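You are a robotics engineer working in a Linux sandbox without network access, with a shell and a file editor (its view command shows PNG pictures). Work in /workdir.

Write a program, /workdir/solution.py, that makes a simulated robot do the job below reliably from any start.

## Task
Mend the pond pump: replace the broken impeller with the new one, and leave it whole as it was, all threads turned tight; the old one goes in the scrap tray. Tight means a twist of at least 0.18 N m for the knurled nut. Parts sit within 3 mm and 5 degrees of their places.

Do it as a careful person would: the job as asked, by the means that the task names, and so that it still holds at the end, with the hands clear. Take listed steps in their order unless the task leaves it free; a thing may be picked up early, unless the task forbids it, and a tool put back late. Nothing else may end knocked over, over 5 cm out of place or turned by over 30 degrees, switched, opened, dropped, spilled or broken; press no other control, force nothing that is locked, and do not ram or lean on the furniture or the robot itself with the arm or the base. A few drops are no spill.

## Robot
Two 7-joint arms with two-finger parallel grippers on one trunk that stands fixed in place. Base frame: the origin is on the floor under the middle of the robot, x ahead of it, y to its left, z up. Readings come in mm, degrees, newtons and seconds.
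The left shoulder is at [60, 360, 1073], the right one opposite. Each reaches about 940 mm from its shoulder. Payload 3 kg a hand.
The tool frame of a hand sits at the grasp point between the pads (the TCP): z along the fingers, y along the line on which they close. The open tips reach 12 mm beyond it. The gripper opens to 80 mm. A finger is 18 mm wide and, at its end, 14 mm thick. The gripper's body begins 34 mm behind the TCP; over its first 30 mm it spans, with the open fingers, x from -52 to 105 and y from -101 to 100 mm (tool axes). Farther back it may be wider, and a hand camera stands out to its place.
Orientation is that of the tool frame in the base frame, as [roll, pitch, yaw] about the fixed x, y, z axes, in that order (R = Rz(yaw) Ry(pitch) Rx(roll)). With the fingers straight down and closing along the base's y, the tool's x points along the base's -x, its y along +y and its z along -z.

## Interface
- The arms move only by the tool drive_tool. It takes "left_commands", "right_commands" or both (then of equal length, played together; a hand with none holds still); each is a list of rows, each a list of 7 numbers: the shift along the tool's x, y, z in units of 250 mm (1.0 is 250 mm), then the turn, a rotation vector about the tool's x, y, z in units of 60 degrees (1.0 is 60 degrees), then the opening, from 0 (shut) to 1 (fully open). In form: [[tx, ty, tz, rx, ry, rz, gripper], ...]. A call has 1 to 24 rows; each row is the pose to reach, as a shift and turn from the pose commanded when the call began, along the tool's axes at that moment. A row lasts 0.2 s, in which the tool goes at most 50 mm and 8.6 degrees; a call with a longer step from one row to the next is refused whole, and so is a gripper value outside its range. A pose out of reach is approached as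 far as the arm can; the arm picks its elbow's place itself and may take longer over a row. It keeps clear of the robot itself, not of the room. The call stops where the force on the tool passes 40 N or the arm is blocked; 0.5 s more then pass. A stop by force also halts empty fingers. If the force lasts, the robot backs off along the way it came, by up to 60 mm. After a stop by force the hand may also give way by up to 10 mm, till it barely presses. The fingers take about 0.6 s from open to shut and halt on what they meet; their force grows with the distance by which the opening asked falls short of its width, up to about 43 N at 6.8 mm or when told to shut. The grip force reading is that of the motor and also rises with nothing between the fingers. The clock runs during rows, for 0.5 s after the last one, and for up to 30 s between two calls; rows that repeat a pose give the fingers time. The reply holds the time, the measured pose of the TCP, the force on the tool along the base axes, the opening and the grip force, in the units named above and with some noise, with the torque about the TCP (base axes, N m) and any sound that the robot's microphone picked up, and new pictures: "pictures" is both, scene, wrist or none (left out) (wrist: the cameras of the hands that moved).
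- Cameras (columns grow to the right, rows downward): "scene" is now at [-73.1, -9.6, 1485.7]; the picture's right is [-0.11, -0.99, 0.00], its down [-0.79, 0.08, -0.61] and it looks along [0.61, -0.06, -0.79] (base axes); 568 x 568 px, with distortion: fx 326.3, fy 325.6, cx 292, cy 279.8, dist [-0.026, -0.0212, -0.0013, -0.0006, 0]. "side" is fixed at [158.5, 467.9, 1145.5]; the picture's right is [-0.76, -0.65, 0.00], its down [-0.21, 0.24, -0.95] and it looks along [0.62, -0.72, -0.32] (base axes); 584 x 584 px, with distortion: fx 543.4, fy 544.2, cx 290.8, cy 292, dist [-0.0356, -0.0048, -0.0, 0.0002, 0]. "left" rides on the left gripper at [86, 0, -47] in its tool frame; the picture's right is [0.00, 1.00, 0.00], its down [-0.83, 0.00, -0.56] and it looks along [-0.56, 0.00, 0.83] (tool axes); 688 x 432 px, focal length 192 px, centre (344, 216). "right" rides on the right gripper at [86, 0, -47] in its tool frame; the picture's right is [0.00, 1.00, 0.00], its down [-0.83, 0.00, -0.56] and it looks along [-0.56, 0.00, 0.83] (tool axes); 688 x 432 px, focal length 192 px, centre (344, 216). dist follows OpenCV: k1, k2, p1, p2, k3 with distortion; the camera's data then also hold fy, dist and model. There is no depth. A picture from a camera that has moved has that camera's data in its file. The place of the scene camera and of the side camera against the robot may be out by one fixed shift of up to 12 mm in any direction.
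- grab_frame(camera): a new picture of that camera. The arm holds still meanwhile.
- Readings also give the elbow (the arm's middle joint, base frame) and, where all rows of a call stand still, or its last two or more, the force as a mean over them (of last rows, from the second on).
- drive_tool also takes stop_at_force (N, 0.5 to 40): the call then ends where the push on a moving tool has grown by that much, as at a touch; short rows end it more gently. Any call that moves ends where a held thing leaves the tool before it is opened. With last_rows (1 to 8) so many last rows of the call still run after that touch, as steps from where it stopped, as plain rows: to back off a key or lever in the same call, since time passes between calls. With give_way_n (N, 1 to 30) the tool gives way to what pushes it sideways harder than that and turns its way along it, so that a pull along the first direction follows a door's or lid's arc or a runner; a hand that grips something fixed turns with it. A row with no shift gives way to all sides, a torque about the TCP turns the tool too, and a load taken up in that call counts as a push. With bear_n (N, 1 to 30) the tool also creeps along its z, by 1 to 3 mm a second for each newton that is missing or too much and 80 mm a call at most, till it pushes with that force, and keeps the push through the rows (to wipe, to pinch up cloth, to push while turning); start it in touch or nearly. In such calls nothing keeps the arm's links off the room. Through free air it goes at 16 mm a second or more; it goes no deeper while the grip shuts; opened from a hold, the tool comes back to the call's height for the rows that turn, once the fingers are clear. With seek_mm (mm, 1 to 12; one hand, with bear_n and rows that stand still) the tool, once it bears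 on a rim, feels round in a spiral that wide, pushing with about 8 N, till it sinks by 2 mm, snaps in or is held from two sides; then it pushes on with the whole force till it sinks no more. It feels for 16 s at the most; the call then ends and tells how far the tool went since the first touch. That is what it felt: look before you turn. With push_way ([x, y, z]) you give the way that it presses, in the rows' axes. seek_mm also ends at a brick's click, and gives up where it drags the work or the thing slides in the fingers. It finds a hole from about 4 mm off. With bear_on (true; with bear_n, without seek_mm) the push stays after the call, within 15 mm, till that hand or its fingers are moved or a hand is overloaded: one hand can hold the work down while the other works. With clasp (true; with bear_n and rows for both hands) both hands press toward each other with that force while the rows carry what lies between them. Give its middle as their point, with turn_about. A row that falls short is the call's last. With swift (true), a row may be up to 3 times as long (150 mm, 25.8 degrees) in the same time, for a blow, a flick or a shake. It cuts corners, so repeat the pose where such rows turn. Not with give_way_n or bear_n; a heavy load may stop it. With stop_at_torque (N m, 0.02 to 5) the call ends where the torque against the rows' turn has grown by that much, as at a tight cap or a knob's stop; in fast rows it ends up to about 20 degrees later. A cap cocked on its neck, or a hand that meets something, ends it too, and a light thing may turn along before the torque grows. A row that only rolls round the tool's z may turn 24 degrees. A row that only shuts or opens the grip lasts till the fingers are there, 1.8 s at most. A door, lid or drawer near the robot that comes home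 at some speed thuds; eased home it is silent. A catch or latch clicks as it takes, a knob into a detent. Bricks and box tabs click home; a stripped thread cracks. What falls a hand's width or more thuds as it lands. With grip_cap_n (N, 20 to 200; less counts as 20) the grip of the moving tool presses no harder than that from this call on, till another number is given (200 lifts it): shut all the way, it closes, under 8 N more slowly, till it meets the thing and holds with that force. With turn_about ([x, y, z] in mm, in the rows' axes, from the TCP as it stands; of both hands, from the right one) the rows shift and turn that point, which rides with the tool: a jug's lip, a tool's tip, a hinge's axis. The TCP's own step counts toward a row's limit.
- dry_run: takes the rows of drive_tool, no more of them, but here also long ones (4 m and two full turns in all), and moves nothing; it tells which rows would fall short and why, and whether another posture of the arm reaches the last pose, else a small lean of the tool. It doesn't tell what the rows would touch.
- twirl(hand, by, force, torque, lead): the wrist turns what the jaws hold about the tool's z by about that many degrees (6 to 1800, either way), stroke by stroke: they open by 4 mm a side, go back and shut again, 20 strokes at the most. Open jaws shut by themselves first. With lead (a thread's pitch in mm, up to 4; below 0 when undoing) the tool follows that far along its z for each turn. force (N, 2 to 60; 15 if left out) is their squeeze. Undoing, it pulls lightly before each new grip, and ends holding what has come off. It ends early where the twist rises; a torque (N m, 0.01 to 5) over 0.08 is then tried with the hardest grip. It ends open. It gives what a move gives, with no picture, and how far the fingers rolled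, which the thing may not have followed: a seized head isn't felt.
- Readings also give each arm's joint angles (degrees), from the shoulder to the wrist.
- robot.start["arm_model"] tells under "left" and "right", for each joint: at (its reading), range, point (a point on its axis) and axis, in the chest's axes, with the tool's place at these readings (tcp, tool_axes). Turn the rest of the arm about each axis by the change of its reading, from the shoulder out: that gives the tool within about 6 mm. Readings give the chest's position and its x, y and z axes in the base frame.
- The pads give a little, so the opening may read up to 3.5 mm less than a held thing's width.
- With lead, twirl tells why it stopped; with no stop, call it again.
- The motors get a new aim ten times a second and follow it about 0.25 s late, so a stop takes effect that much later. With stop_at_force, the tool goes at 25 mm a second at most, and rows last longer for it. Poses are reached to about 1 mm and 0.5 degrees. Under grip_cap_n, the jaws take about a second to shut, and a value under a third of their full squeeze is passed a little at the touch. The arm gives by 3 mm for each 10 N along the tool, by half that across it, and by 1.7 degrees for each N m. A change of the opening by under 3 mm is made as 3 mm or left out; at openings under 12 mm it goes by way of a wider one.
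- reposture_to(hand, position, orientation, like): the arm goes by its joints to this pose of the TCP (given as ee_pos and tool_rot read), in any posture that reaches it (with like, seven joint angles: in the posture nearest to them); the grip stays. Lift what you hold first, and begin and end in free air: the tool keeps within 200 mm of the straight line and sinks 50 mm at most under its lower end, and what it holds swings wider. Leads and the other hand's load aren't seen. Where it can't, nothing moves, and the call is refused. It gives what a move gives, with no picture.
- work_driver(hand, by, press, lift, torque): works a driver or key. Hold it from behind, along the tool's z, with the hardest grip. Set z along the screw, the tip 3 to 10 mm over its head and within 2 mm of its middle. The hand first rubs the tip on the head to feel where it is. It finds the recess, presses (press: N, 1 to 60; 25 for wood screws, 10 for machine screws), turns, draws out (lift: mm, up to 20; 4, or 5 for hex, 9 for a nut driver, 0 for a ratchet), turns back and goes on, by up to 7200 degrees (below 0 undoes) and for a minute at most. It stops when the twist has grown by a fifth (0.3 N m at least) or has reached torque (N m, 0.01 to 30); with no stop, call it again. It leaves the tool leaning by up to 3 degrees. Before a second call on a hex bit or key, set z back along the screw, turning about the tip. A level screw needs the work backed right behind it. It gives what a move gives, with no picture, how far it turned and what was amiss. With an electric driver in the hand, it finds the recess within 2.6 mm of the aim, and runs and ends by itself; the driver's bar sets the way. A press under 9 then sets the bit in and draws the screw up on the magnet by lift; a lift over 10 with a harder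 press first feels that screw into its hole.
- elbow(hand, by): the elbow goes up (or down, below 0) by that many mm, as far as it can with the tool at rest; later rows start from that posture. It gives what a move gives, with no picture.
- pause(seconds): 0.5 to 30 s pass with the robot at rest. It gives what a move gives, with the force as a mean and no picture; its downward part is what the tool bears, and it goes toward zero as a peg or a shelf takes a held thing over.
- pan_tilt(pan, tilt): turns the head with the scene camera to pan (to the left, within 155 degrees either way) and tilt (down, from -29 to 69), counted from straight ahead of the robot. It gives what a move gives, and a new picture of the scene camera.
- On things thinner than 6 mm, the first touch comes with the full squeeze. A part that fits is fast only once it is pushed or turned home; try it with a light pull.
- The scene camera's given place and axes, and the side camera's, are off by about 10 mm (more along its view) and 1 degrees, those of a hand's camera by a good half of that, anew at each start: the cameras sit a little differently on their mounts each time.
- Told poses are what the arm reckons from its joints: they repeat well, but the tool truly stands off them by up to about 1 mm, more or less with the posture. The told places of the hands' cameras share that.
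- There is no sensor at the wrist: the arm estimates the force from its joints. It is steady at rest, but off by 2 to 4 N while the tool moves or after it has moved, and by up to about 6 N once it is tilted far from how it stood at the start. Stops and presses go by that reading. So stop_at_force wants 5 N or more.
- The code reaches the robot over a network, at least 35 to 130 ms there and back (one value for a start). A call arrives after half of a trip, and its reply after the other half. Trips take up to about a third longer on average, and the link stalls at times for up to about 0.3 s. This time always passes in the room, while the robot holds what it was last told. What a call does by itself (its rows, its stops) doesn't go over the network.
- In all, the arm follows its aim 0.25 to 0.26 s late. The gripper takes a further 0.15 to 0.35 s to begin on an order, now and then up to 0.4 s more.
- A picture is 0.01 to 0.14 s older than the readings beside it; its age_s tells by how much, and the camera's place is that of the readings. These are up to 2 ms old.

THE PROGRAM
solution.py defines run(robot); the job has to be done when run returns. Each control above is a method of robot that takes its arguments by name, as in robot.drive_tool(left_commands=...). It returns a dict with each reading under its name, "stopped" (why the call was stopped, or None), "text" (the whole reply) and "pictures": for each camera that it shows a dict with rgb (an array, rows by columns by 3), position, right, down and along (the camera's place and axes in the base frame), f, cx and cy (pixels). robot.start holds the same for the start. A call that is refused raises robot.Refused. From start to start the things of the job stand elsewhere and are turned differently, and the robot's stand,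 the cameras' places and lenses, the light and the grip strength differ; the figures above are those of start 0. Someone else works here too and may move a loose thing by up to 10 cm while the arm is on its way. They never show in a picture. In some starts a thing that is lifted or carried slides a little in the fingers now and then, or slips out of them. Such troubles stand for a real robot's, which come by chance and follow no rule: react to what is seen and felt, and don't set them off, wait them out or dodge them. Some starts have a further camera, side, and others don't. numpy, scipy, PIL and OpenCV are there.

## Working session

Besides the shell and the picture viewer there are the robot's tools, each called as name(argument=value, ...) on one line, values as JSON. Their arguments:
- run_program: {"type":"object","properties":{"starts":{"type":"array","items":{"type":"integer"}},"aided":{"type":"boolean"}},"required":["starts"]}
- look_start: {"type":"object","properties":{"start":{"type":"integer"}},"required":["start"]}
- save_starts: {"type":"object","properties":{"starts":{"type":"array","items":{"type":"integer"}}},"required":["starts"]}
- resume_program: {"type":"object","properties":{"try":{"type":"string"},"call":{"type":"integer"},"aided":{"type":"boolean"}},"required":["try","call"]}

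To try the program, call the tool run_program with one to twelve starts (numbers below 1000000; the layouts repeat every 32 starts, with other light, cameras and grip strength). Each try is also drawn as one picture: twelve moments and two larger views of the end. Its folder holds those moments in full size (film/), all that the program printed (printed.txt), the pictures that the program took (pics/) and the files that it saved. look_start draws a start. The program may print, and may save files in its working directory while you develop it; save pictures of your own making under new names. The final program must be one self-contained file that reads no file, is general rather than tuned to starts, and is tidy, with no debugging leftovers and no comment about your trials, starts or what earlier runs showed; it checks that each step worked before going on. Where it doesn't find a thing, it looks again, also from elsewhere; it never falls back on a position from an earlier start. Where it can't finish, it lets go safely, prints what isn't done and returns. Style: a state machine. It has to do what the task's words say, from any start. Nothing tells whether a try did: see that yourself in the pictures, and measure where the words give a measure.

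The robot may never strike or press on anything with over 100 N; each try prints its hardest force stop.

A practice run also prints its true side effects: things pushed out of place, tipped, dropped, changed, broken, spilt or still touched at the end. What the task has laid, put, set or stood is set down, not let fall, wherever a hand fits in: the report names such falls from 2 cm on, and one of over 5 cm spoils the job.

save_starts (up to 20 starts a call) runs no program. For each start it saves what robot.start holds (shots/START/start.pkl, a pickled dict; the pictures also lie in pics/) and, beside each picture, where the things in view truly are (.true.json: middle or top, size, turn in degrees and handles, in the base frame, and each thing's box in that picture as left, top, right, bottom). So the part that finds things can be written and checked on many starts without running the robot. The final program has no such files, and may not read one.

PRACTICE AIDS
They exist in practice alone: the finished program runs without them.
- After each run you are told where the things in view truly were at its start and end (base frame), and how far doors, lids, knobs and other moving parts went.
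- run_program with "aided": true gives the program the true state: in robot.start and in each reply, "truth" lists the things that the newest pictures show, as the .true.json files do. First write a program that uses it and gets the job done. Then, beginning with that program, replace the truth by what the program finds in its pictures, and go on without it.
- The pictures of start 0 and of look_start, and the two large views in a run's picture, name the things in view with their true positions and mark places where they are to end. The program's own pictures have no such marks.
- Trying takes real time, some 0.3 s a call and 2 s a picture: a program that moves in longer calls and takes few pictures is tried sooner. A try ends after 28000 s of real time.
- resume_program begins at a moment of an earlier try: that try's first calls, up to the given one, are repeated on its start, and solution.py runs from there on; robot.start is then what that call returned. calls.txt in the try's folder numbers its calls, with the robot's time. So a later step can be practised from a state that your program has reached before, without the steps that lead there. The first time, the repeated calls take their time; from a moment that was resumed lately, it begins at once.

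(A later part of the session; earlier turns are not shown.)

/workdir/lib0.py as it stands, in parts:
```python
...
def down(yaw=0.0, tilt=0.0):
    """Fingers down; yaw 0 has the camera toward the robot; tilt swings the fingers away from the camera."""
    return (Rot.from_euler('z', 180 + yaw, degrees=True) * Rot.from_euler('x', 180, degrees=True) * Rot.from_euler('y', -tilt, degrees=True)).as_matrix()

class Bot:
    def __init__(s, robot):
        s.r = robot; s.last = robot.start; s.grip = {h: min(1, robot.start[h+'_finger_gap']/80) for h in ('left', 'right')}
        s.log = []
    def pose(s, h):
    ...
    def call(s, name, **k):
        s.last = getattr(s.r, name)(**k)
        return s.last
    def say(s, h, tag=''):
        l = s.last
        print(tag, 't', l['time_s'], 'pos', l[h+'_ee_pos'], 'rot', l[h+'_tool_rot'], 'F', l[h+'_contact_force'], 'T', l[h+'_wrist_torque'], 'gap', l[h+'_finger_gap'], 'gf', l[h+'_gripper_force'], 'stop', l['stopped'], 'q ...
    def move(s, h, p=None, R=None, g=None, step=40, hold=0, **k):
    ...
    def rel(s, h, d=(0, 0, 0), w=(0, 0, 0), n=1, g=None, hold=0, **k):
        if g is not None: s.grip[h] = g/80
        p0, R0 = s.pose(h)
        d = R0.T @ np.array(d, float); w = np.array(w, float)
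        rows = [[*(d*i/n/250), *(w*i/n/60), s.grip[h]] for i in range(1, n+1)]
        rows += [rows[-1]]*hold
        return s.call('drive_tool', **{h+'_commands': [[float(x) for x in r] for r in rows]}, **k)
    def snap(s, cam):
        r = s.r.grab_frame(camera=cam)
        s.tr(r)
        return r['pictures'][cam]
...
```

```bash
cd /workdir; ls runs/003_start0 runs/003_start0/pics; grep -v truth runs/003_start0/printed.txt | cut -c1-260; cat runs/003_start0/calls.txt | head -12 | cut -c1-200
```

```text
runs/003_start0:
calls.txt
film
film.png
pics
printed.txt
solution.py

runs/003_start0/pics:
000_left.json
000_left.png
000_right.json
000_right.png
000_scene.json
000_scene.png
000_side.json
000_side.png
003_right.json
003_right.png
006_right.json
006_right.png
009_right.json
009_right.png
012_right.json
012_right.png
014_right.json
014_right.png
016_right.json
016_right.png
018_side.json
018_side.png
021_side.json
021_side.png
023_side.json
023_side.png
025_side.json
025_side.png
027_side.json
027_side.png
029_side.json
029_side.png
032_side.json
032_side.png
034_side.json
034_side.png
036_right.json
036_right.png
037_side.json
037_side.png
[{'name': 'pump housing', 'centre': [685.0, -97.0, 783.0], 'size': [154.0, 169.0, 87.0], 'yaw': -123.0, 'tilt': 0, 'foot_top_z': [740.0, 827.0]}, {'name': 'new impeller', 'centre': [670.0, 197.0, 774.0], 'size': [46.0, 46.0, 68.0], 'yaw': -33.0, 'tilt': 0, 'fo
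['Refused', 'start']
 t 2.2 pos [499.3, 399.8, 1049.8] rot [-179.9, 0.1, -180.0] F [2.0, 0.6, -1.7] T [-0.01, 0.05, -0.06] gap 79.9 gf 0.1 stop None q [5.2, -17.2, -10.1, 140.3, -3.4, 56.6, -2.6] []
time_s: 2.2
left_ee_pos: [499.3, 399.8, 1049.8]
left_tool_rot: [-179.9, 0.1, -180.0]
left_contact_force: [2.0, 0.6, -1.7]
left_wrist_torque: [-0.01, 0.05, -0.06]
left_finger_gap: 79.9
left_gripper_force: 0.1
left_joint angles: [5.2, -17.2, -10.1, 140.3, -3.4, 56.6, -2.6]
left_elbow: [45.0, 376.1, 1398.9]
right_ee_pos: [423.1, -333.3, 1063.6]
right_tool_rot: [180.0, 0.0, -180.0]
right_contact_force: [0.6, 0.9, 0.3]
right_wrist_torque: [-0.06, 0.17, -0.04]
right_finger_gap: 79.9
right_gripper_force: 0.0
right_joint angles: [0.4, -32.6, 3.5, 151.4, 2.2, 61.1, 2.4]
right_elbow: [-41.1, -355.9, 1384.1]
left joints allow a turn about the tool's z of: [250.0, -130.0]
chest position: [0.1, -0.2, 1073.0]
chest axes: [[1.0, 0.0001, -0.0001], [-0.0001, 1.0, 0.0001], [0.0001, -0.0001, 1.0]]
head pan, tilt: [-6.0, 52.3]
 t 5.0 pos [739.2, -59.9, 961.1] rot [180.0, 45.0, 179.8] F [-1.0, -0.3, -2.0] T [0.0, -0.24, 0.0] gap 79.9 gf 0.0 stop None q [17.5, 30.8, 5.2, 101.3, -75.7, 18.0, 89.2] []
 t 6.2 pos [820.2, -19.1, 899.9] rot [179.9, 44.9, -180.0] F [-0.6, 1.0, -0.2] T [0.06, -0.02, 0.11] gap 79.9 gf 0.1 stop None q [17.8, 52.1, 7.6, 75.8, -68.2, 21.6, 78.8] []
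 t 8.0 pos [739.5, -60.7, 959.7] rot [179.8, 0.3, -179.9] F [0.9, 0.6, -1.1] T [0.18, 0.3, 0.01] gap 79.9 gf 0.0 stop None q [0.9, 46.5, 33.8, 73.0, -25.8, 67.7, 35.8] []
 t 9.7 pos [677.3, -82.4, 960.2] rot [-179.9, -0.1, -180.0] F [-0.2, -2.1, -1.2] T [-0.01, -0.06, -0.1] gap 79.9 gf 0.1 stop None q [-7.5, 34.8, 38.4, 94.1, -24.2, 59.8, 38.3] []
 t 11.5 pos [675.5, -85.1, 899.9] rot [-180.0, -0.1, -180.0] F [0.5, -0.2, 1.0] T [0.13, 0.14, 0.0] gap 79.9 gf 0.1 stop None q [-5.9, 38.8, 35.4, 96.6, -26.9, 53.5, 39.8] []
 t 13.3 pos [675.6, -83.6, 872.4] rot [-179.9, -0.1, -179.9] F [-1.0, 0.0, 1.2] T [0.05, 0.07, 0.03] gap 79.9 gf 0.1 stop None q [-4.7, 41.3, 33.8, 96.5, -28.2, 51.0, 40.6] []
grip t 14.9 pos [675.6, -83.8, 872.4] rot [-179.9, -0.1, -179.9] F [-4.0, -0.6, 2.1] T [-0.04, 0.09, 0.02] gap 31.0 gf 43.3 stop None q [-4.7, 41.3, 33.8, 96.5, -28.2, 51.1, 40.6] []
up t 16.2 pos [675.6, -83.8, 872.5] rot [-179.9, -0.1, -179.9] F [-0.7, 0.6, -4.1] T [-0.04, 0.04, 0.0] gap 31.0 gf 42.1 stop None q [-4.7, 41.3, 33.8, 96.6, -28.2, 51.1, 40.6] []
up t 17.4 pos [675.6, -83.8, 872.5] rot [-179.9, -0.1, -179.9] F [-0.7, 1.0, -10.0] T [-0.08, 0.02, 0.02] gap 31.0 gf 43.0 stop None q [-4.7, 41.2, 33.7, 96.6, -28.1, 51.0, 40.6] []
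up t 18.7 pos [675.6, -83.8, 872.5] rot [-179.9, -0.1, -179.9] F [-0.8, 1.4, -16.2] T [-0.07, 0.01, 0.01] gap 31.0 gf 43.2 stop None q [-4.7, 41.2, 33.7, 96.6, -28.1, 51.0, 40.6] []
up t 19.9 pos [676.5, -83.6, 880.0] rot [-180.0, 0.0, -179.9] F [-0.7, 0.4, 0.4] T [-0.11, 0.01, 0.07] gap 31.0 gf 42.8 stop None q [-4.8, 40.6, 34.0, 96.4, -27.7, 51.6, 40.3] ['heard: pop']
up t 21.1 pos [676.3, -83.6, 882.0] rot [-180.0, -0.1, -179.9] F [-0.5, 0.2, -0.2] T [-0.11, -0.01, 0.04] gap 31.0 gf 42.6 stop None q [-4.9, 40.5, 34.1, 96.4, -27.6, 51.9, 40.2] []
up t 22.4 pos [676.0, -83.4, 883.5] rot [-180.0, -0.1, -179.9] F [-0.5, 0.6, -1.6] T [-0.14, -0.01, -0.03] gap 31.0 gf 43.2 stop None q [-4.9, 40.3, 34.2, 96.4, -27.5, 52.0, 40.2] []
up t 23.6 pos [675.8, -83.8, 885.8] rot [-180.0, -0.1, -179.9] F [0.3, 0.1, -2.2] T [-0.09, 0.06, -0.05] gap 31.0 gf 43.3 stop None q [-5.0, 40.1, 34.3, 96.4, -27.3, 52.2, 40.1] []
up t 24.9 pos [676.1, -83.9, 887.3] rot [-180.0, -0.1, -179.9] F [0.6, -0.2, -2.3] T [-0.13, 0.07, -0.02] gap 31.0 gf 43.2 stop None q [-5.0, 39.9, 34.4, 96.4, -27.2, 52.4, 40.0] []
 t 26.3 pos [675.8, -83.6, 928.3] rot [-179.9, -0.1, -179.9] F [0.9, -0.2, -1.0] T [0.03, 0.15, -0.06] gap 31.0 gf 42.6 stop None q [-6.9, 36.8, 37.1, 95.7, -25.7, 56.4, 39.2] []
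1 2.2 s drive_tool
2 5.0 s drive_tool
3 5.0 s grab_frame
4 6.2 s drive_tool
5 6.2 s grab_frame
6 8.0 s drive_tool
7 9.7 s drive_tool
8 9.8 s grab_frame
9 11.5 s drive_tool
10 11.6 s grab_frame
11 13.3 s drive_tool
12 13.3 s grab_frame
```

View /workdir/runs/003_start0/film.png

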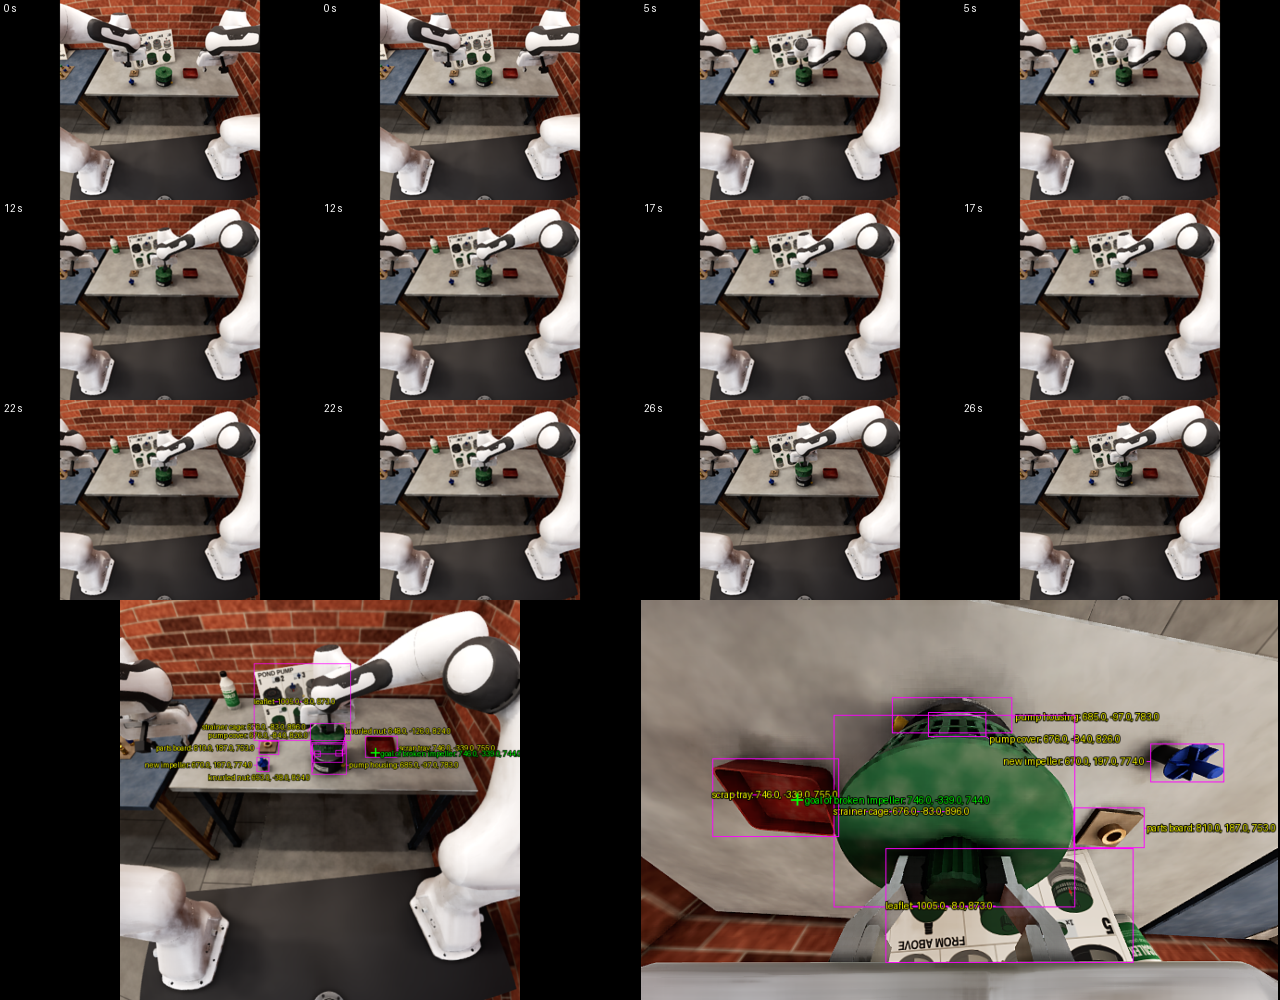

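```bash
cd /workdir; cat > mont.py <<'E'
import sys,cv2,numpy as np
# mont.py out cols scale files...   (file may be path:x0,y0,x1,y1)
out,cols,sc=sys.argv[1],int(sys.argv[2]),float(sys.argv[3]); ims=[]
for f in sys.argv[4:]:
    box=None
    if ':' in f: f,box=f.split(':'); box=list(map(int,box.split(',')))
    im=cv2.imread(f)
    if box: im=im[box[1]:box[3],box[0]:box[2]]
    im=cv2.resize(im,None,fx=sc,fy=sc,interpolation=cv2.INTER_CUBIC if sc>1 else cv2.INTER_AREA)
    cv2.putText(im,f.split('/')[-1][:-4],(3,14),0,0.5,(0,255,255),1); ims.append(im)
H=max(i.shape[0] for i in ims);W=max(i.shape[1] for i in ims)
rows=(len(ims)+cols-1)//cols
g=np.zeros((rows*H,cols*W,3),np.uint8)
for k,i in enumerate(ims): g[k//cols*H:k//cols*H+i.shape[0],k%cols*W:k%cols*W+i.shape[1]]=i
cv2.imwrite(out,g)
E
P=runs/003_start0/pics; python3 mont.py pics/m.png 2 1.3 $P/003_right.png $P/006_right.png $P/009_right.png $P/012_right.png $P/016_right.png $P/037_side.png:100,100,584,532
```

```text
(no output)
```

View /workdir/pics/m.png

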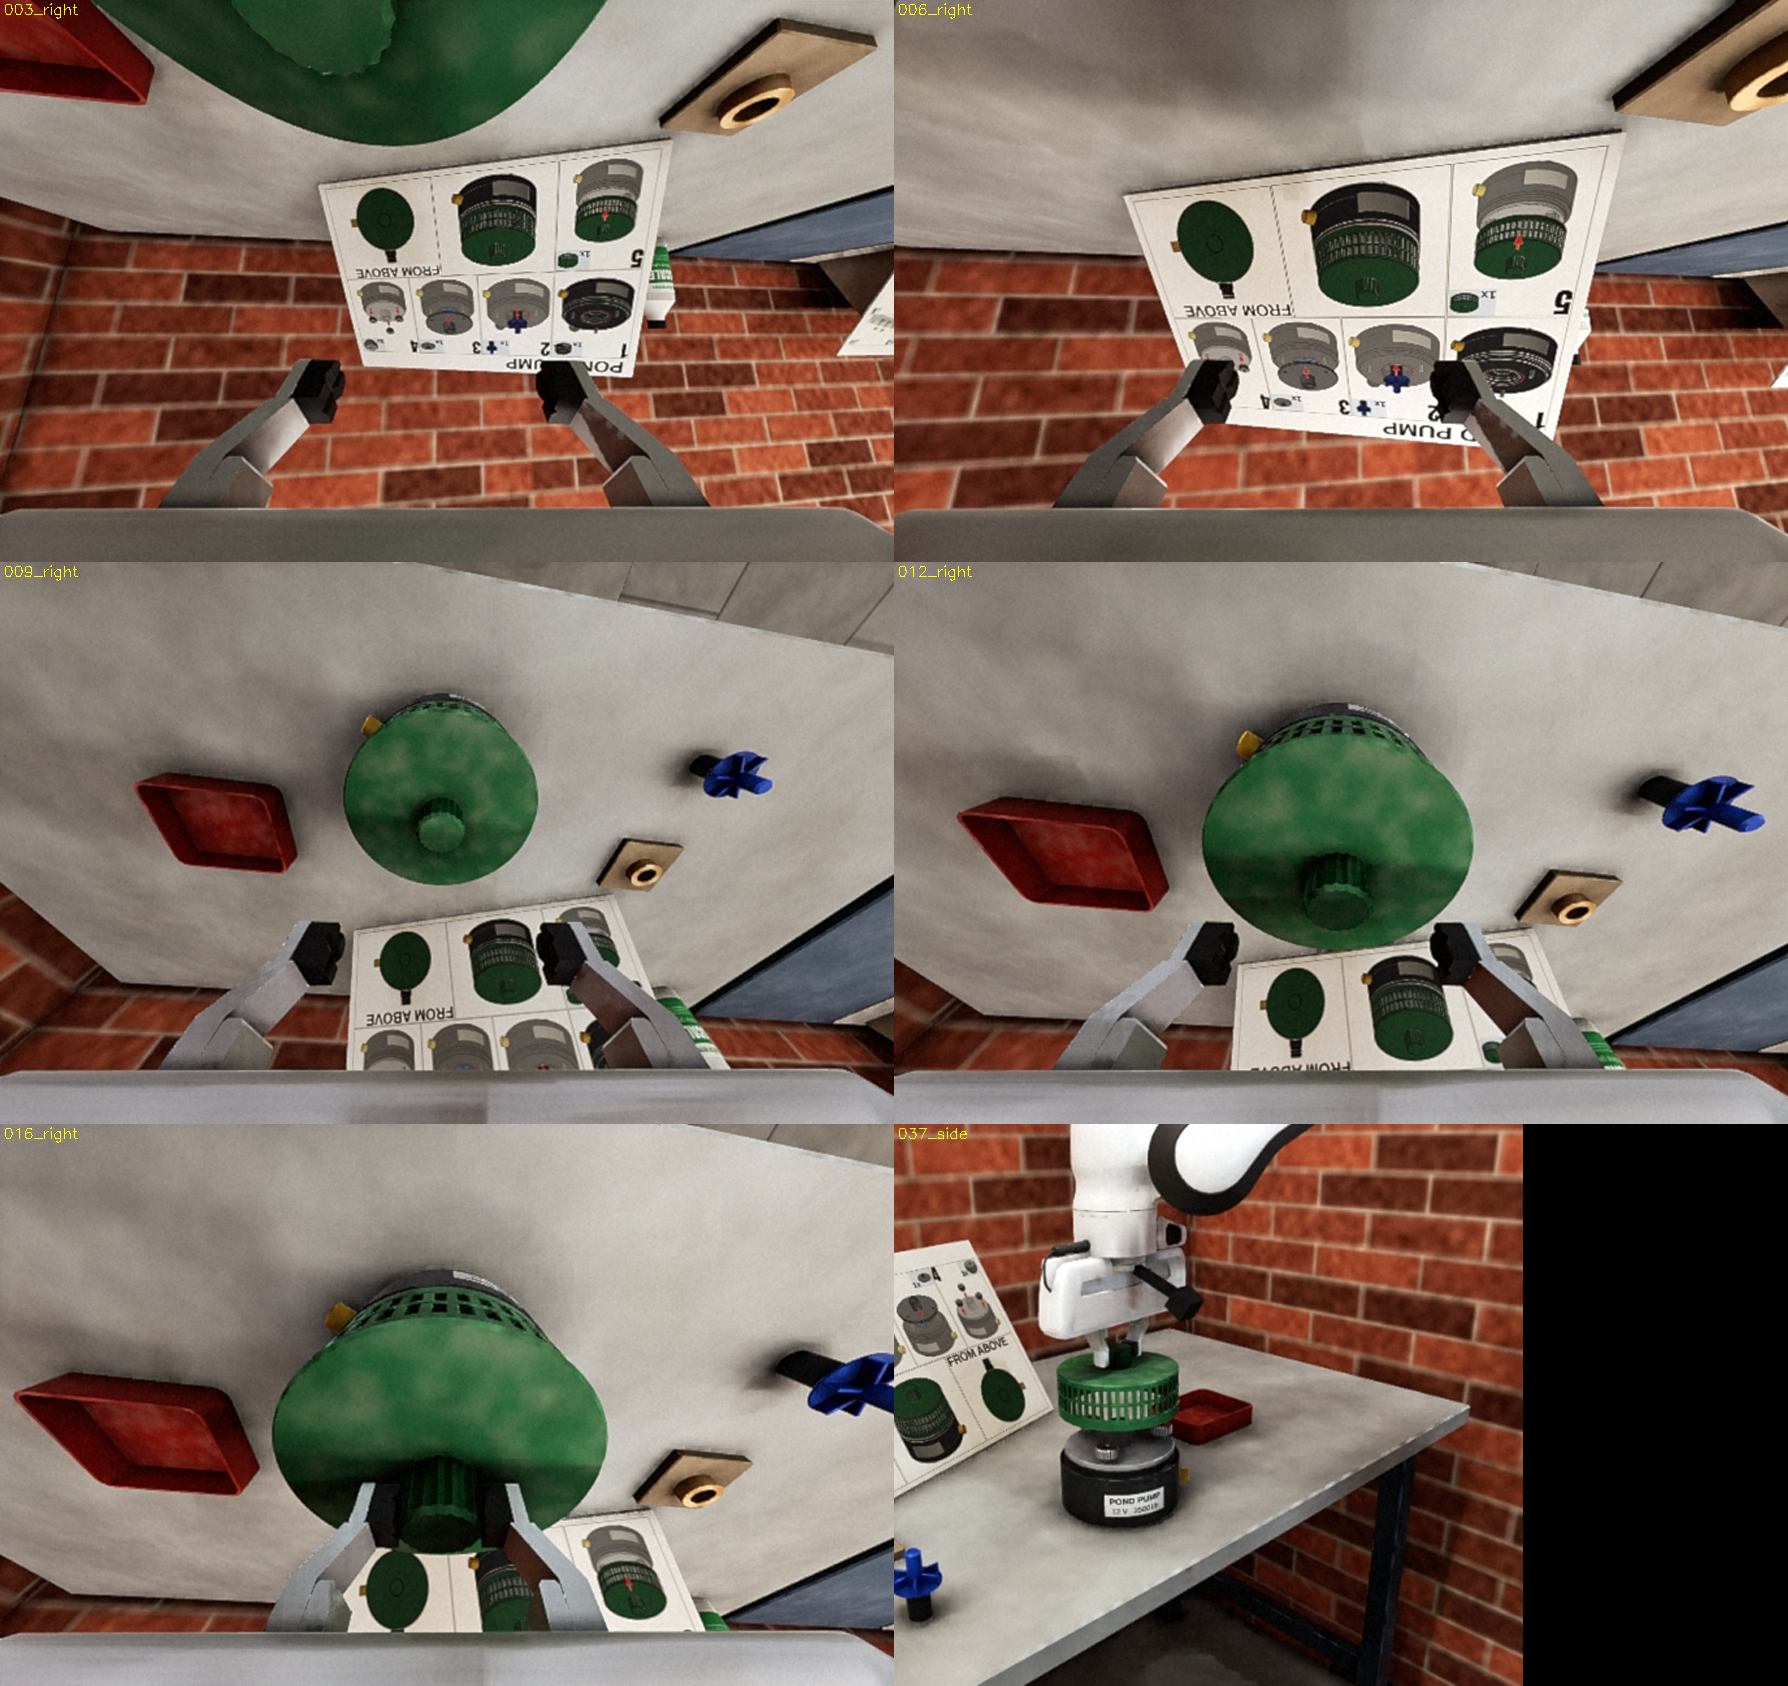

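```bash
cd /workdir; sed -i "s/print('   truth:', '; '.join(f\"{x\['name'\]} {x.get('centre', x.get('top'))} y{x\['yaw'\]} t{x.get('tilt')}\" for x in t))/print('   truth:', '; '.join(f\"{x['name']} {[int(v) for v in x.get('centre', x.get('top'))]} y{x['yaw']:.0f} t{x.get('tilt')}\" for x in t if x['name'] not in ('scrap tray','leaflet','parts board') and (s.seen.get(str(x.get('centre'))+x['name'])!=(x['yaw'],x.get('tilt')))))\n            for x in t: s.seen[str(x.get('centre'))+x['name']]=(x['yaw'],x.get('tilt'))/; s/s.log = \[\]/s.seen = {}/" lib0.py
cat > e2.py <<'E'

def extra(r):
    return [x for x in r['text'].split('\n') if not x.startswith(('left_','right_','time_s','chest','head pan'))]
def run(robot):
    b = Bot(robot)
    h='right'; b.grip[h]=0
    b.move(h, [676, -83.5, 940], down(0)); b.say(h)
    b.move(h, [600, -290, 940], down(0)); b.say(h)
    b.move(h, [600, -290, 820], down(0)); b.say(h)
    b.move(h, [600, -290, 800], down(0), stop_at_force=6); b.say(h,'down'); print(extra(b.last))
    b.rel(h, g=80); b.say(h)
    b.rel(h, [0,0,120], n=3)
    b.move(h, [676, -83.5, 930], down(0)); b.say(h); b.snap(h); b.snap('side')
    b.move(h, [676, -83.5, 870], down(0)); b.say(h); b.snap(h)
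    b.move(h, [720, -83.5, 900], down(0,-30)); b.say(h); b.snap(h)
    b.move(h, [648, -126, 880], down(0), g=45); b.move(h, [648, -126, 880], down(0)); b.say(h); b.snap(h)
    b.move(h, [648, -126, 850], down(0)); b.say(h); b.snap(h)
    b.move(h, [648, -126, 830], down(0), stop_at_force=6); b.say(h); b.snap(h)
    for i in range(5):
        r=b.call('twirl', hand=h, by=-360, force=20, lead=-1.0); b.say(h,'twirl'); print(extra(r)); b.snap(h)
        if b.last[h+'_gripper_force']>3: break
E
cat lib0.py e2.py > solution.py
```

```text
(no output)
```

resume_program(try="003_start0", call=31, aided=true)

```text
start 0: the program ran to its end; ended at 231 s after 30 calls; force stops 0; side effects: none; picture: runs/004_start0/film.png
truly, at the start (base frame, mm): pump housing middle [685.0, -97.0, 783.0], turned -123.0 degrees; new impeller middle [670.0, 197.0, 774.0], turned -33.0 degrees; pump cover middle [676.0, -84.0, 826.0], turned -123.0 degrees; knurled nut middle [648.0, -126.0, 824.0], turned -123.0 degrees; knurled nut middle [653.0, -38.0, 824.0], turned -123.0 degrees; strainer cage middle [676.0, -83.0, 840.0], turned -123.0 degrees; scrap tray top [746.0, -339.0, 744.0], turned -97.0 degrees; parts board middle [810.0, 187.0, 753.0], turned -97.0 degrees
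truly, at the end (base frame, mm): pump housing middle [693.0, -106.0, 783.0], turned -136.0 degrees; new impeller middle [670.0, 197.0, 774.0], turned -33.0 degrees; pump cover middle [688.0, -91.0, 826.0], turned -136.0 degrees; knurled nut middle [651.0, -126.0, 829.0], turned -135.0 degrees; knurled nut middle [737.0, -104.0, 824.0], turned -136.0 degrees; knurled nut middle [675.0, -41.0, 824.0], turned -136.0 degrees; strainer cage middle [602.0, -290.0, 777.0], turned -123.0 degrees; broken impeller middle [688.0, -91.0, 796.0], turned -136.0 degrees; scrap tray top [746.0, -339.0, 744.0], turned -97.0 degrees; scrap tray middle [746.0, -339.0, 755.0], turned -97.0 degrees; parts board middle [810.0, 187.0, 753.0], turned -97.0 degrees; leaflet middle [1005.0, -8.0, 873.0], turned -78.0 degrees
.6, -179.6] F [-0.3, 0.5, 3.9] T [0.1, -0.39, 0.1] gap 79.9 gf 0.0 stop None q [9.6, 71.3, 32.5, 32.4, -18.7, 104.5, 26.9] []
   truth: 
 t 41.3 pos [648.3, -125.6, 879.6] rot [179.9, -0.2, 180.0] F [-1.3, 1.8, 1.2] T [-0.21, -0.19, 0.02] gap 44.9 gf 0.0 stop None q [-12.3, 35.0, 37.1, 107.2, -27.7, 47.3, 39.1] []
   truth: 
 t 42.2 pos [648.0, -125.2, 850.1] rot [179.9, 0.3, -180.0] F [0.9, 1.1, 1.4] T [-0.11, -0.13, -0.07] gap 44.9 gf 0.1 stop None q [-10.6, 37.6, 34.7, 107.5, -30.0, 44.0, 40.6] []
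   truth: 
 t 43.6 pos [648.0, -126.7, 829.5] rot [179.9, 0.2, 179.9] F [0.7, -0.7, 2.1] T [0.1, 0.05, 0.1] gap 44.9 gf 0.1 stop None q [-9.5, 39.7, 33.1, 107.2, -31.3, 42.2, 41.3] []
   truth: 
twirl t 93.3 pos [652.2, -126.5, 833.5] rot [-179.7, -0.2, -0.6] F [-1.3, -1.1, -1.2] T [0.21, -0.14, -0.11] gap 79.9 gf 0.2 stop None q [-19.2, 45.3, 44.6, 105.3, -42.4, 47.3, -132.2] []
['fingers rolled: -360.0', 'strokes: 3']
   truth: pump housing [694, -106, 783] y-135 t0; pump cover [688, -90, 826] y-135 t0; knurled nut [652, -126, 825] y-136 t0; knurled nut [737, -104, 824] y-135 t0; knurled nut [675, -41, 824] y-135 t0
twirl t 129.3 pos [652.0, -126.5, 834.4] rot [-179.6, 0.1, -0.9] F [-2.7, -1.1, -0.5] T [0.24, -0.42, -0.11] gap 38.9 gf 0.1 stop None q [-15.7, 42.8, 40.4, 105.7, -37.4, 45.6, -134.7] []
['fingers rolled: -360.0', 'strokes: 3']
   truth: pump housing [693, -106, 783] y-135 t0; pump cover [688, -91, 826] y-135 t0; knurled nut [652, -126, 826] y-136 t0
twirl t 163.2 pos [651.3, -126.6, 835.1] rot [-179.8, 0.2, -0.7] F [2.0, 0.0, 1.7] T [-0.03, 0.2, 0.05] gap 38.9 gf 0.1 stop None q [-13.5, 41.5, 37.9, 105.9, -34.9, 45.0, -136.2] []
['fingers rolled: -360.0', 'strokes: 3']
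   truth: pump housing [693, -106, 783] y-136 t0; pump cover [688, -91, 826] y-136 t0; knurled nut [652, -126, 827] y-137 t0; knurled nut [737, -104, 824] y-136 t0; knurled nut [675, -41, 824] y-136 t0
twirl t 197.4 pos [652.0, -126.4, 835.5] rot [180.0, 0.2, -0.3] F [-0.4, -0.2, 1.5] T [0.14, -0.25, 0.15] gap 38.9 gf 0.1 stop None q [-12.2, 40.9, 36.5, 105.8, -33.6, 44.7, -137.4] []
['fingers rolled: -360.0', 'strokes: 3']
   truth: knurled nut [652, -126, 828] y-136 t0; broken impeller [688, -91, 796] y-136 t0
twirl t 231.0 pos [651.7, -126.5, 836.3] rot [179.5, 0.4, -0.1] F [0.3, 0.7, 1.5] T [0.04, 0.06, -0.01] gap 38.9 gf 0.0 stop None q [-11.2, 40.5, 35.5, 105.6, -32.8, 45.1, -137.9] []
['fingers rolled: -360.0', 'strokes: 3']
   truth: knurled nut [651, -126, 829] y-135 t0
```

```bash
cd /workdir; cat runs/004_start0/printed.txt | cut -c1-260 | head -20; ls runs/004_start0/pics | grep png | tr '\n' ' '; cat runs/004_start0/calls.txt | tr '\n' ';'
```

```text
 t 27.2 pos [675.8, -83.7, 939.6] rot [180.0, -0.1, -180.0] F [-0.5, -0.2, -1.1] T [0.06, -0.12, -0.12] gap 31.0 gf 42.3 stop None q [-7.1, 35.8, 37.4, 95.4, -25.0, 57.5, 38.8] []
 t 29.0 pos [599.4, -289.7, 939.1] rot [180.0, -0.1, -179.9] F [-0.8, 0.9, -0.8] T [-0.03, -0.38, -0.03] gap 31.0 gf 42.9 stop None q [-33.1, 12.7, 41.0, 127.2, -12.0, 43.9, 15.8] []
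 t 30.2 pos [600.6, -289.7, 821.1] rot [-179.9, 0.4, -179.9] F [-0.6, 0.0, -0.5] T [0.14, -0.24, -0.08] gap 31.0 gf 43.6 stop None q [-25.9, 28.5, 31.3, 126.9, -28.9, 31.1, 27.3] []
down t 31.6 pos [600.8, -290.0, 810.1] rot [-179.9, 0.4, 179.9] F [-1.4, -2.1, 3.8] T [0.31, -0.02, -0.14] gap 31.0 gf 42.6 stop stopped in row 1 (right hand): the force on the tool changed by as much as was asked; the commanded pose now lies on the row's line
["right joints allow a turn about the tool's z of: [150.0, -260.0]", "stopped in row 1 (right hand): the force on the tool changed by as much as was asked; the commanded pose now lies on the row's line, as far along as the tool got"]
 t 33.1 pos [601.0, -289.8, 810.3] rot [180.0, 0.1, 179.8] F [-0.4, -1.8, 1.0] T [0.12, -0.07, -0.23] gap 79.9 gf 0.0 stop None q [-24.9, 29.9, 30.1, 126.3, -29.6, 30.5, 28.0] []
 t 36.0 pos [676.7, -83.6, 929.3] rot [-179.8, 0.0, 179.7] F [0.7, 0.3, 0.3] T [0.26, 0.07, 0.04] gap 79.9 gf 0.0 stop None q [-6.2, 36.5, 36.3, 95.5, -25.2, 56.5, 39.2] []
   truth: pump housing [685, -97, 783] y-123 t0; new impeller [670, 197, 774] y-33 t0; pump cover [676, -84, 826] y-123 t0; knurled nut [648, -126, 824] y-123 t0; knurled nut [727, -86, 824] y-123 t0; knurled nut [653, -38, 824] y-123 t0; strainer cage [602, -
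   truth: 
 t 37.2 pos [675.6, -82.6, 871.2] rot [-179.9, 0.1, -179.7] F [-0.4, -0.5, 1.4] T [0.11, -0.07, 0.09] gap 79.9 gf 0.1 stop None q [-5.5, 41.9, 34.9, 96.4, -29.5, 51.1, 41.2] []
   truth: 
 t 38.8 pos [715.2, -84.0, 897.8] rot [179.4, -26.6, -179.6] F [-0.3, 0.5, 3.9] T [0.1, -0.39, 0.1] gap 79.9 gf 0.0 stop None q [9.6, 71.3, 32.5, 32.4, -18.7, 104.5, 26.9] []
   truth: 
 t 41.3 pos [648.3, -125.6, 879.6] rot [179.9, -0.2, 180.0] F [-1.3, 1.8, 1.2] T [-0.21, -0.19, 0.02] gap 44.9 gf 0.0 stop None q [-12.3, 35.0, 37.1, 107.2, -27.7, 47.3, 39.1] []
   truth: 
 t 42.2 pos [648.0, -125.2, 850.1] rot [179.9, 0.3, -180.0] F [0.9, 1.1, 1.4] T [-0.11, -0.13, -0.07] gap 44.9 gf 0.1 stop None q [-10.6, 37.6, 34.7, 107.5, -30.0, 44.0, 40.6] []
   truth: 
 t 43.6 pos [648.0, -126.7, 829.5] rot [179.9, 0.2, 179.9] F [0.7, -0.7, 2.1] T [0.1, 0.05, 0.1] gap 44.9 gf 0.1 stop None q [-9.5, 39.7, 33.1, 107.2, -31.3, 42.2, 41.3] []
   truth: 
twirl t 93.3 pos [652.2, -126.5, 833.5] rot [-179.7, -0.2, -0.6] F [-1.3, -1.1, -1.2] T [0.21, -0.14, -0.11] gap 79.9 gf 0.2 stop None q [-19.2, 45.3, 44.6, 105.3, -42.4, 47.3, -132.2] []
046_right.png 047_side.png 049_right.png 051_right.png 055_right.png 057_right.png 059_right.png 062_right.png 065_right.png 068_right.png 071_right.png 074_right.png 1 2.2 s drive_tool;2 5.0 s drive_tool;3 5.0 s grab_frame;4 6.2 s drive_tool;5 6.2 s grab_frame;6 8.0 s drive_tool;7 9.7 s drive_tool;8 9.8 s grab_frame;9 11.5 s drive_tool;10 11.6 s grab_frame;11 13.3 s drive_tool;12 13.3 s grab_frame;13 14.9 s drive_tool;14 15.0 s grab_frame;15 16.2 s drive_tool;16 16.2 s grab_frame;17 17.4 s drive_tool;18 17.5 s grab_frame;19 18.7 s drive_tool;20 18.7 s grab_frame;21 19.9 s drive_tool;22 20.0 s grab_frame;23 21.1 s drive_tool;24 21.2 s grab_frame;25 22.4 s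 drive_tool;26 22.5 s grab_frame;27 23.6 s drive_tool;28 23.7 s grab_frame;29 24.9 s drive_tool;30 24.9 s grab_frame;31 26.3 s drive_tool;32 27.2 s drive_tool;33 29.0 s drive_tool;34 30.2 s drive_tool;35 31.6 s drive_tool;36 33.1 s drive_tool;37 34.3 s drive_tool;38 36.0 s drive_tool;39 36.1 s grab_frame;40 36.2 s grab_frame;41 37.2 s drive_tool;42 37.3 s grab_frame;43 38.8 s drive_tool;44 38.9 s grab_frame;45 40.6 s drive_tool;46 41.3 s drive_tool;47 41.4 s grab_frame;48 42.2 s drive_tool;49 42.2 s grab_frame;50 43.6 s drive_tool;51 43.7 s grab_frame;52 93.3 s twirl;53 93.4 s grab_frame;54 129.3 s twirl;55 129.3 s grab_frame;56 163.2 s twirl;57 163.2 s grab_frame;58 197.4 s twirl;59 197.5 s grab_frame;60 231.0 s twirl;61 231.0 s grab_frame;
```

```bash
cd /workdir; P=runs/004_start0/pics; python3 mont.py pics/m.png 2 1.3 $P/046_right.png $P/049_right.png $P/051_right.png $P/057_right.png $P/059_right.png $P/074_right.png
```

```text
(no output)
```

View /workdir/pics/m.png

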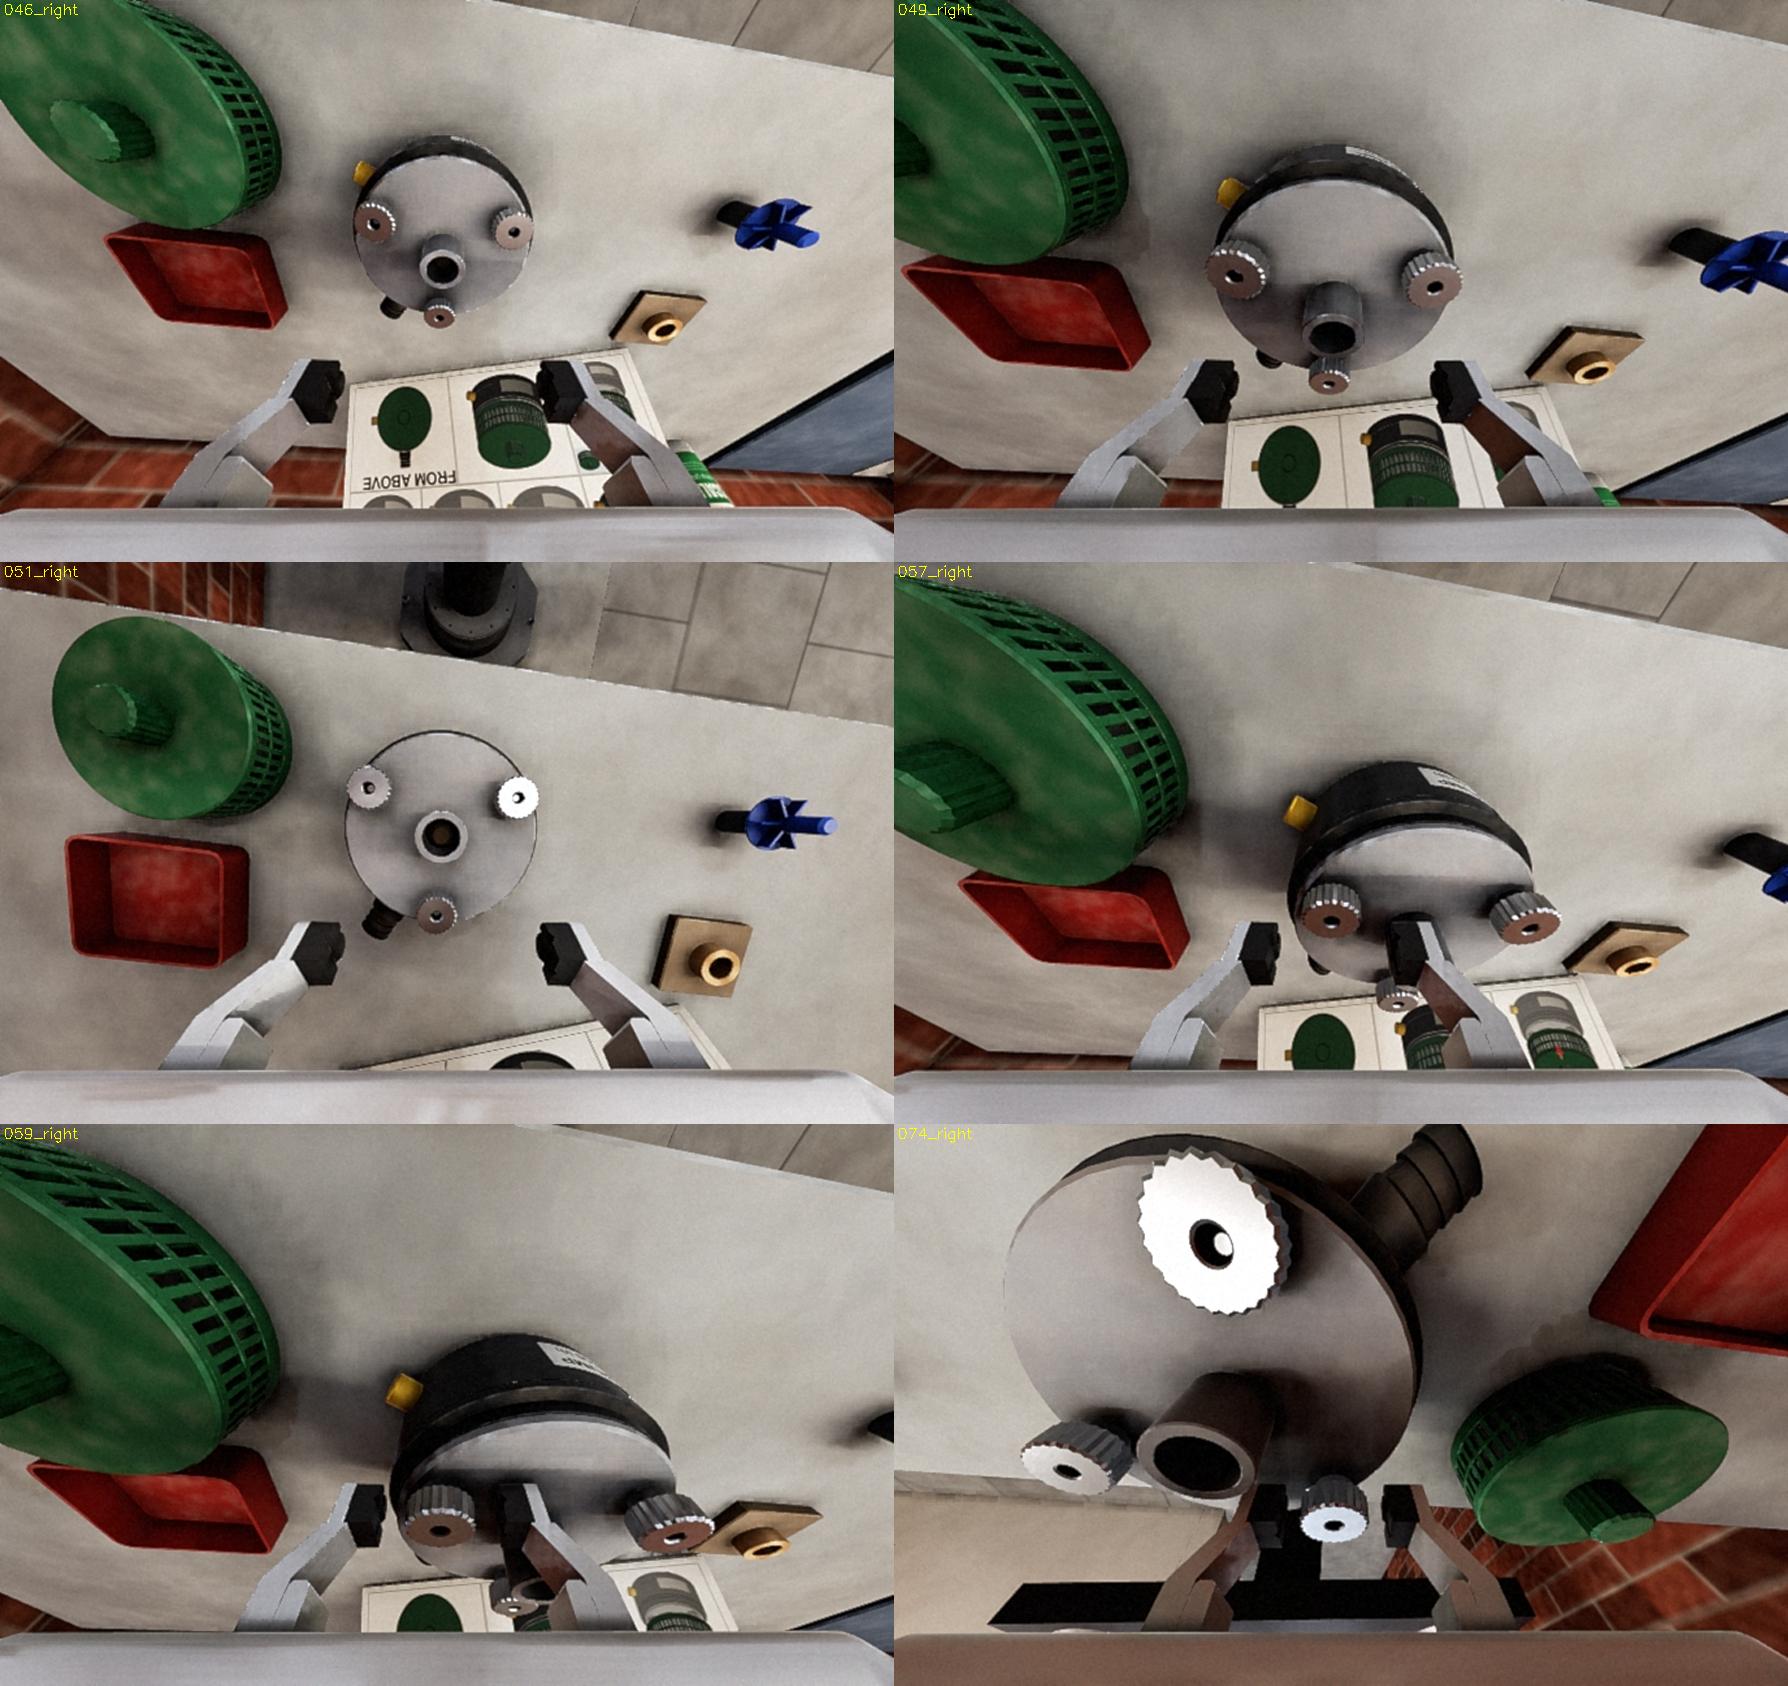

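```bash
cd /workdir; cat >> lib0.py <<'E'

def extra(r):
    return [x for x in r['text'].split('\n') if not x.startswith(('left_','right_','time_s','chest','head pan')) and 'joints allow' not in x]
def spin(b, h, deg, dz=0, step=24, **k):
    n = int(np.ceil(abs(deg)/step))
    rows = [[0, 0, dz*i/n/250, 0, 0, deg*i/n/60, b.grip[h]] for i in range(1, n+1)]
    return b.call('drive_tool', **{h+'_commands': rows}, **k)
def jaw(b, h, g, **k):
    b.grip[h] = g/80
    return b.call('drive_tool', **{h+'_commands': [[0, 0, 0, 0, 0, 0, g/80]]}, **k)
def short(b, h, tag):
    l = b.last
    print(tag, 't', l['time_s'], l[h+'_ee_pos'], 'yaw', l[h+'_tool_rot'][2], 'F', l[h+'_contact_force'], 'Tz', l[h+'_wrist_torque'][2], 'gap', l[h+'_finger_gap'], 'gf', l[h+'_gripper_force'], 'q7', l[h+'_joint angles'][6], extra(l))
E
cat > e3.py <<'E'

def run(robot):
    b = Bot(robot); t0=time.time()
    h='right'; b.grip[h]=45/80
    b.move(h, [648, -126, 870], down(0))
    b.move(h, [676, -83.5, 870], down(0)); b.move(h, [676, -83.5, 850], down(0)); b.move(h, [676, -83.5, 834], down(0),step=8); short(b,h,'at tube')
    jaw(b,h,0); short(b,h,'grip'); b.snap(h)
    b.call('pause',seconds=0.5); short(b,h,'rest')
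    b.rel(h,[0,0,15],n=5,hold=3); short(b,h,'lift'); b.snap('side')
    b.rel(h,[-10,0,0],n=2,hold=3); short(b,h,'shift'); b.snap('side')
    b.rel(h,[10,0,0],n=2,hold=3); short(b,h,'shift')
    b.move(h, [676, -83.5, 834], down(0),step=3); short(b,h,'down')
    jaw(b,h,45); b.snap(h)
    b.move(h, [676, -83.5, 870], down(0),g=45)
    b.move(h, [648, -126, 870], down(-60),g=36); b.move(h, [648, -126, 850], down(-60)); b.move(h, [648, -126, 834], down(-60),step=5); short(b,h,'at nut'); b.snap(h)
    for i in range(14):
        jaw(b,h,0,grip_cap_n=25); short(b,h,'grip')
        spin(b,h,-288,dz=-0.8); short(b,h,'undo')
        b.call('drive_tool', right_commands=[[0,0,-2/250,0,0,0,0]]*2); short(b,h,'pull')
        b.snap(h)
        if i>3 and b.last[h+'_contact_force'][2]>-2.5: 
            b.call('drive_tool', right_commands=[[0,0,-2/250,0,0,0,0]]*2); short(b,h,'pull more')
            if b.last[h+'_contact_force'][2]>-3.5: break
            b.call('drive_tool', right_commands=[[0,0,2/250,0,0,0,0]])
        b.call('drive_tool', right_commands=[[0,0,2/250,0,0,0,0]])
        jaw(b,h,33)
        spin(b,h,288)
    b.rel(h,[0,0,20],n=2); b.snap(h); b.snap('side')
    print('real',time.time()-t0)
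E
cat lib0.py e3.py > solution.py
```

```text
(no output)
```

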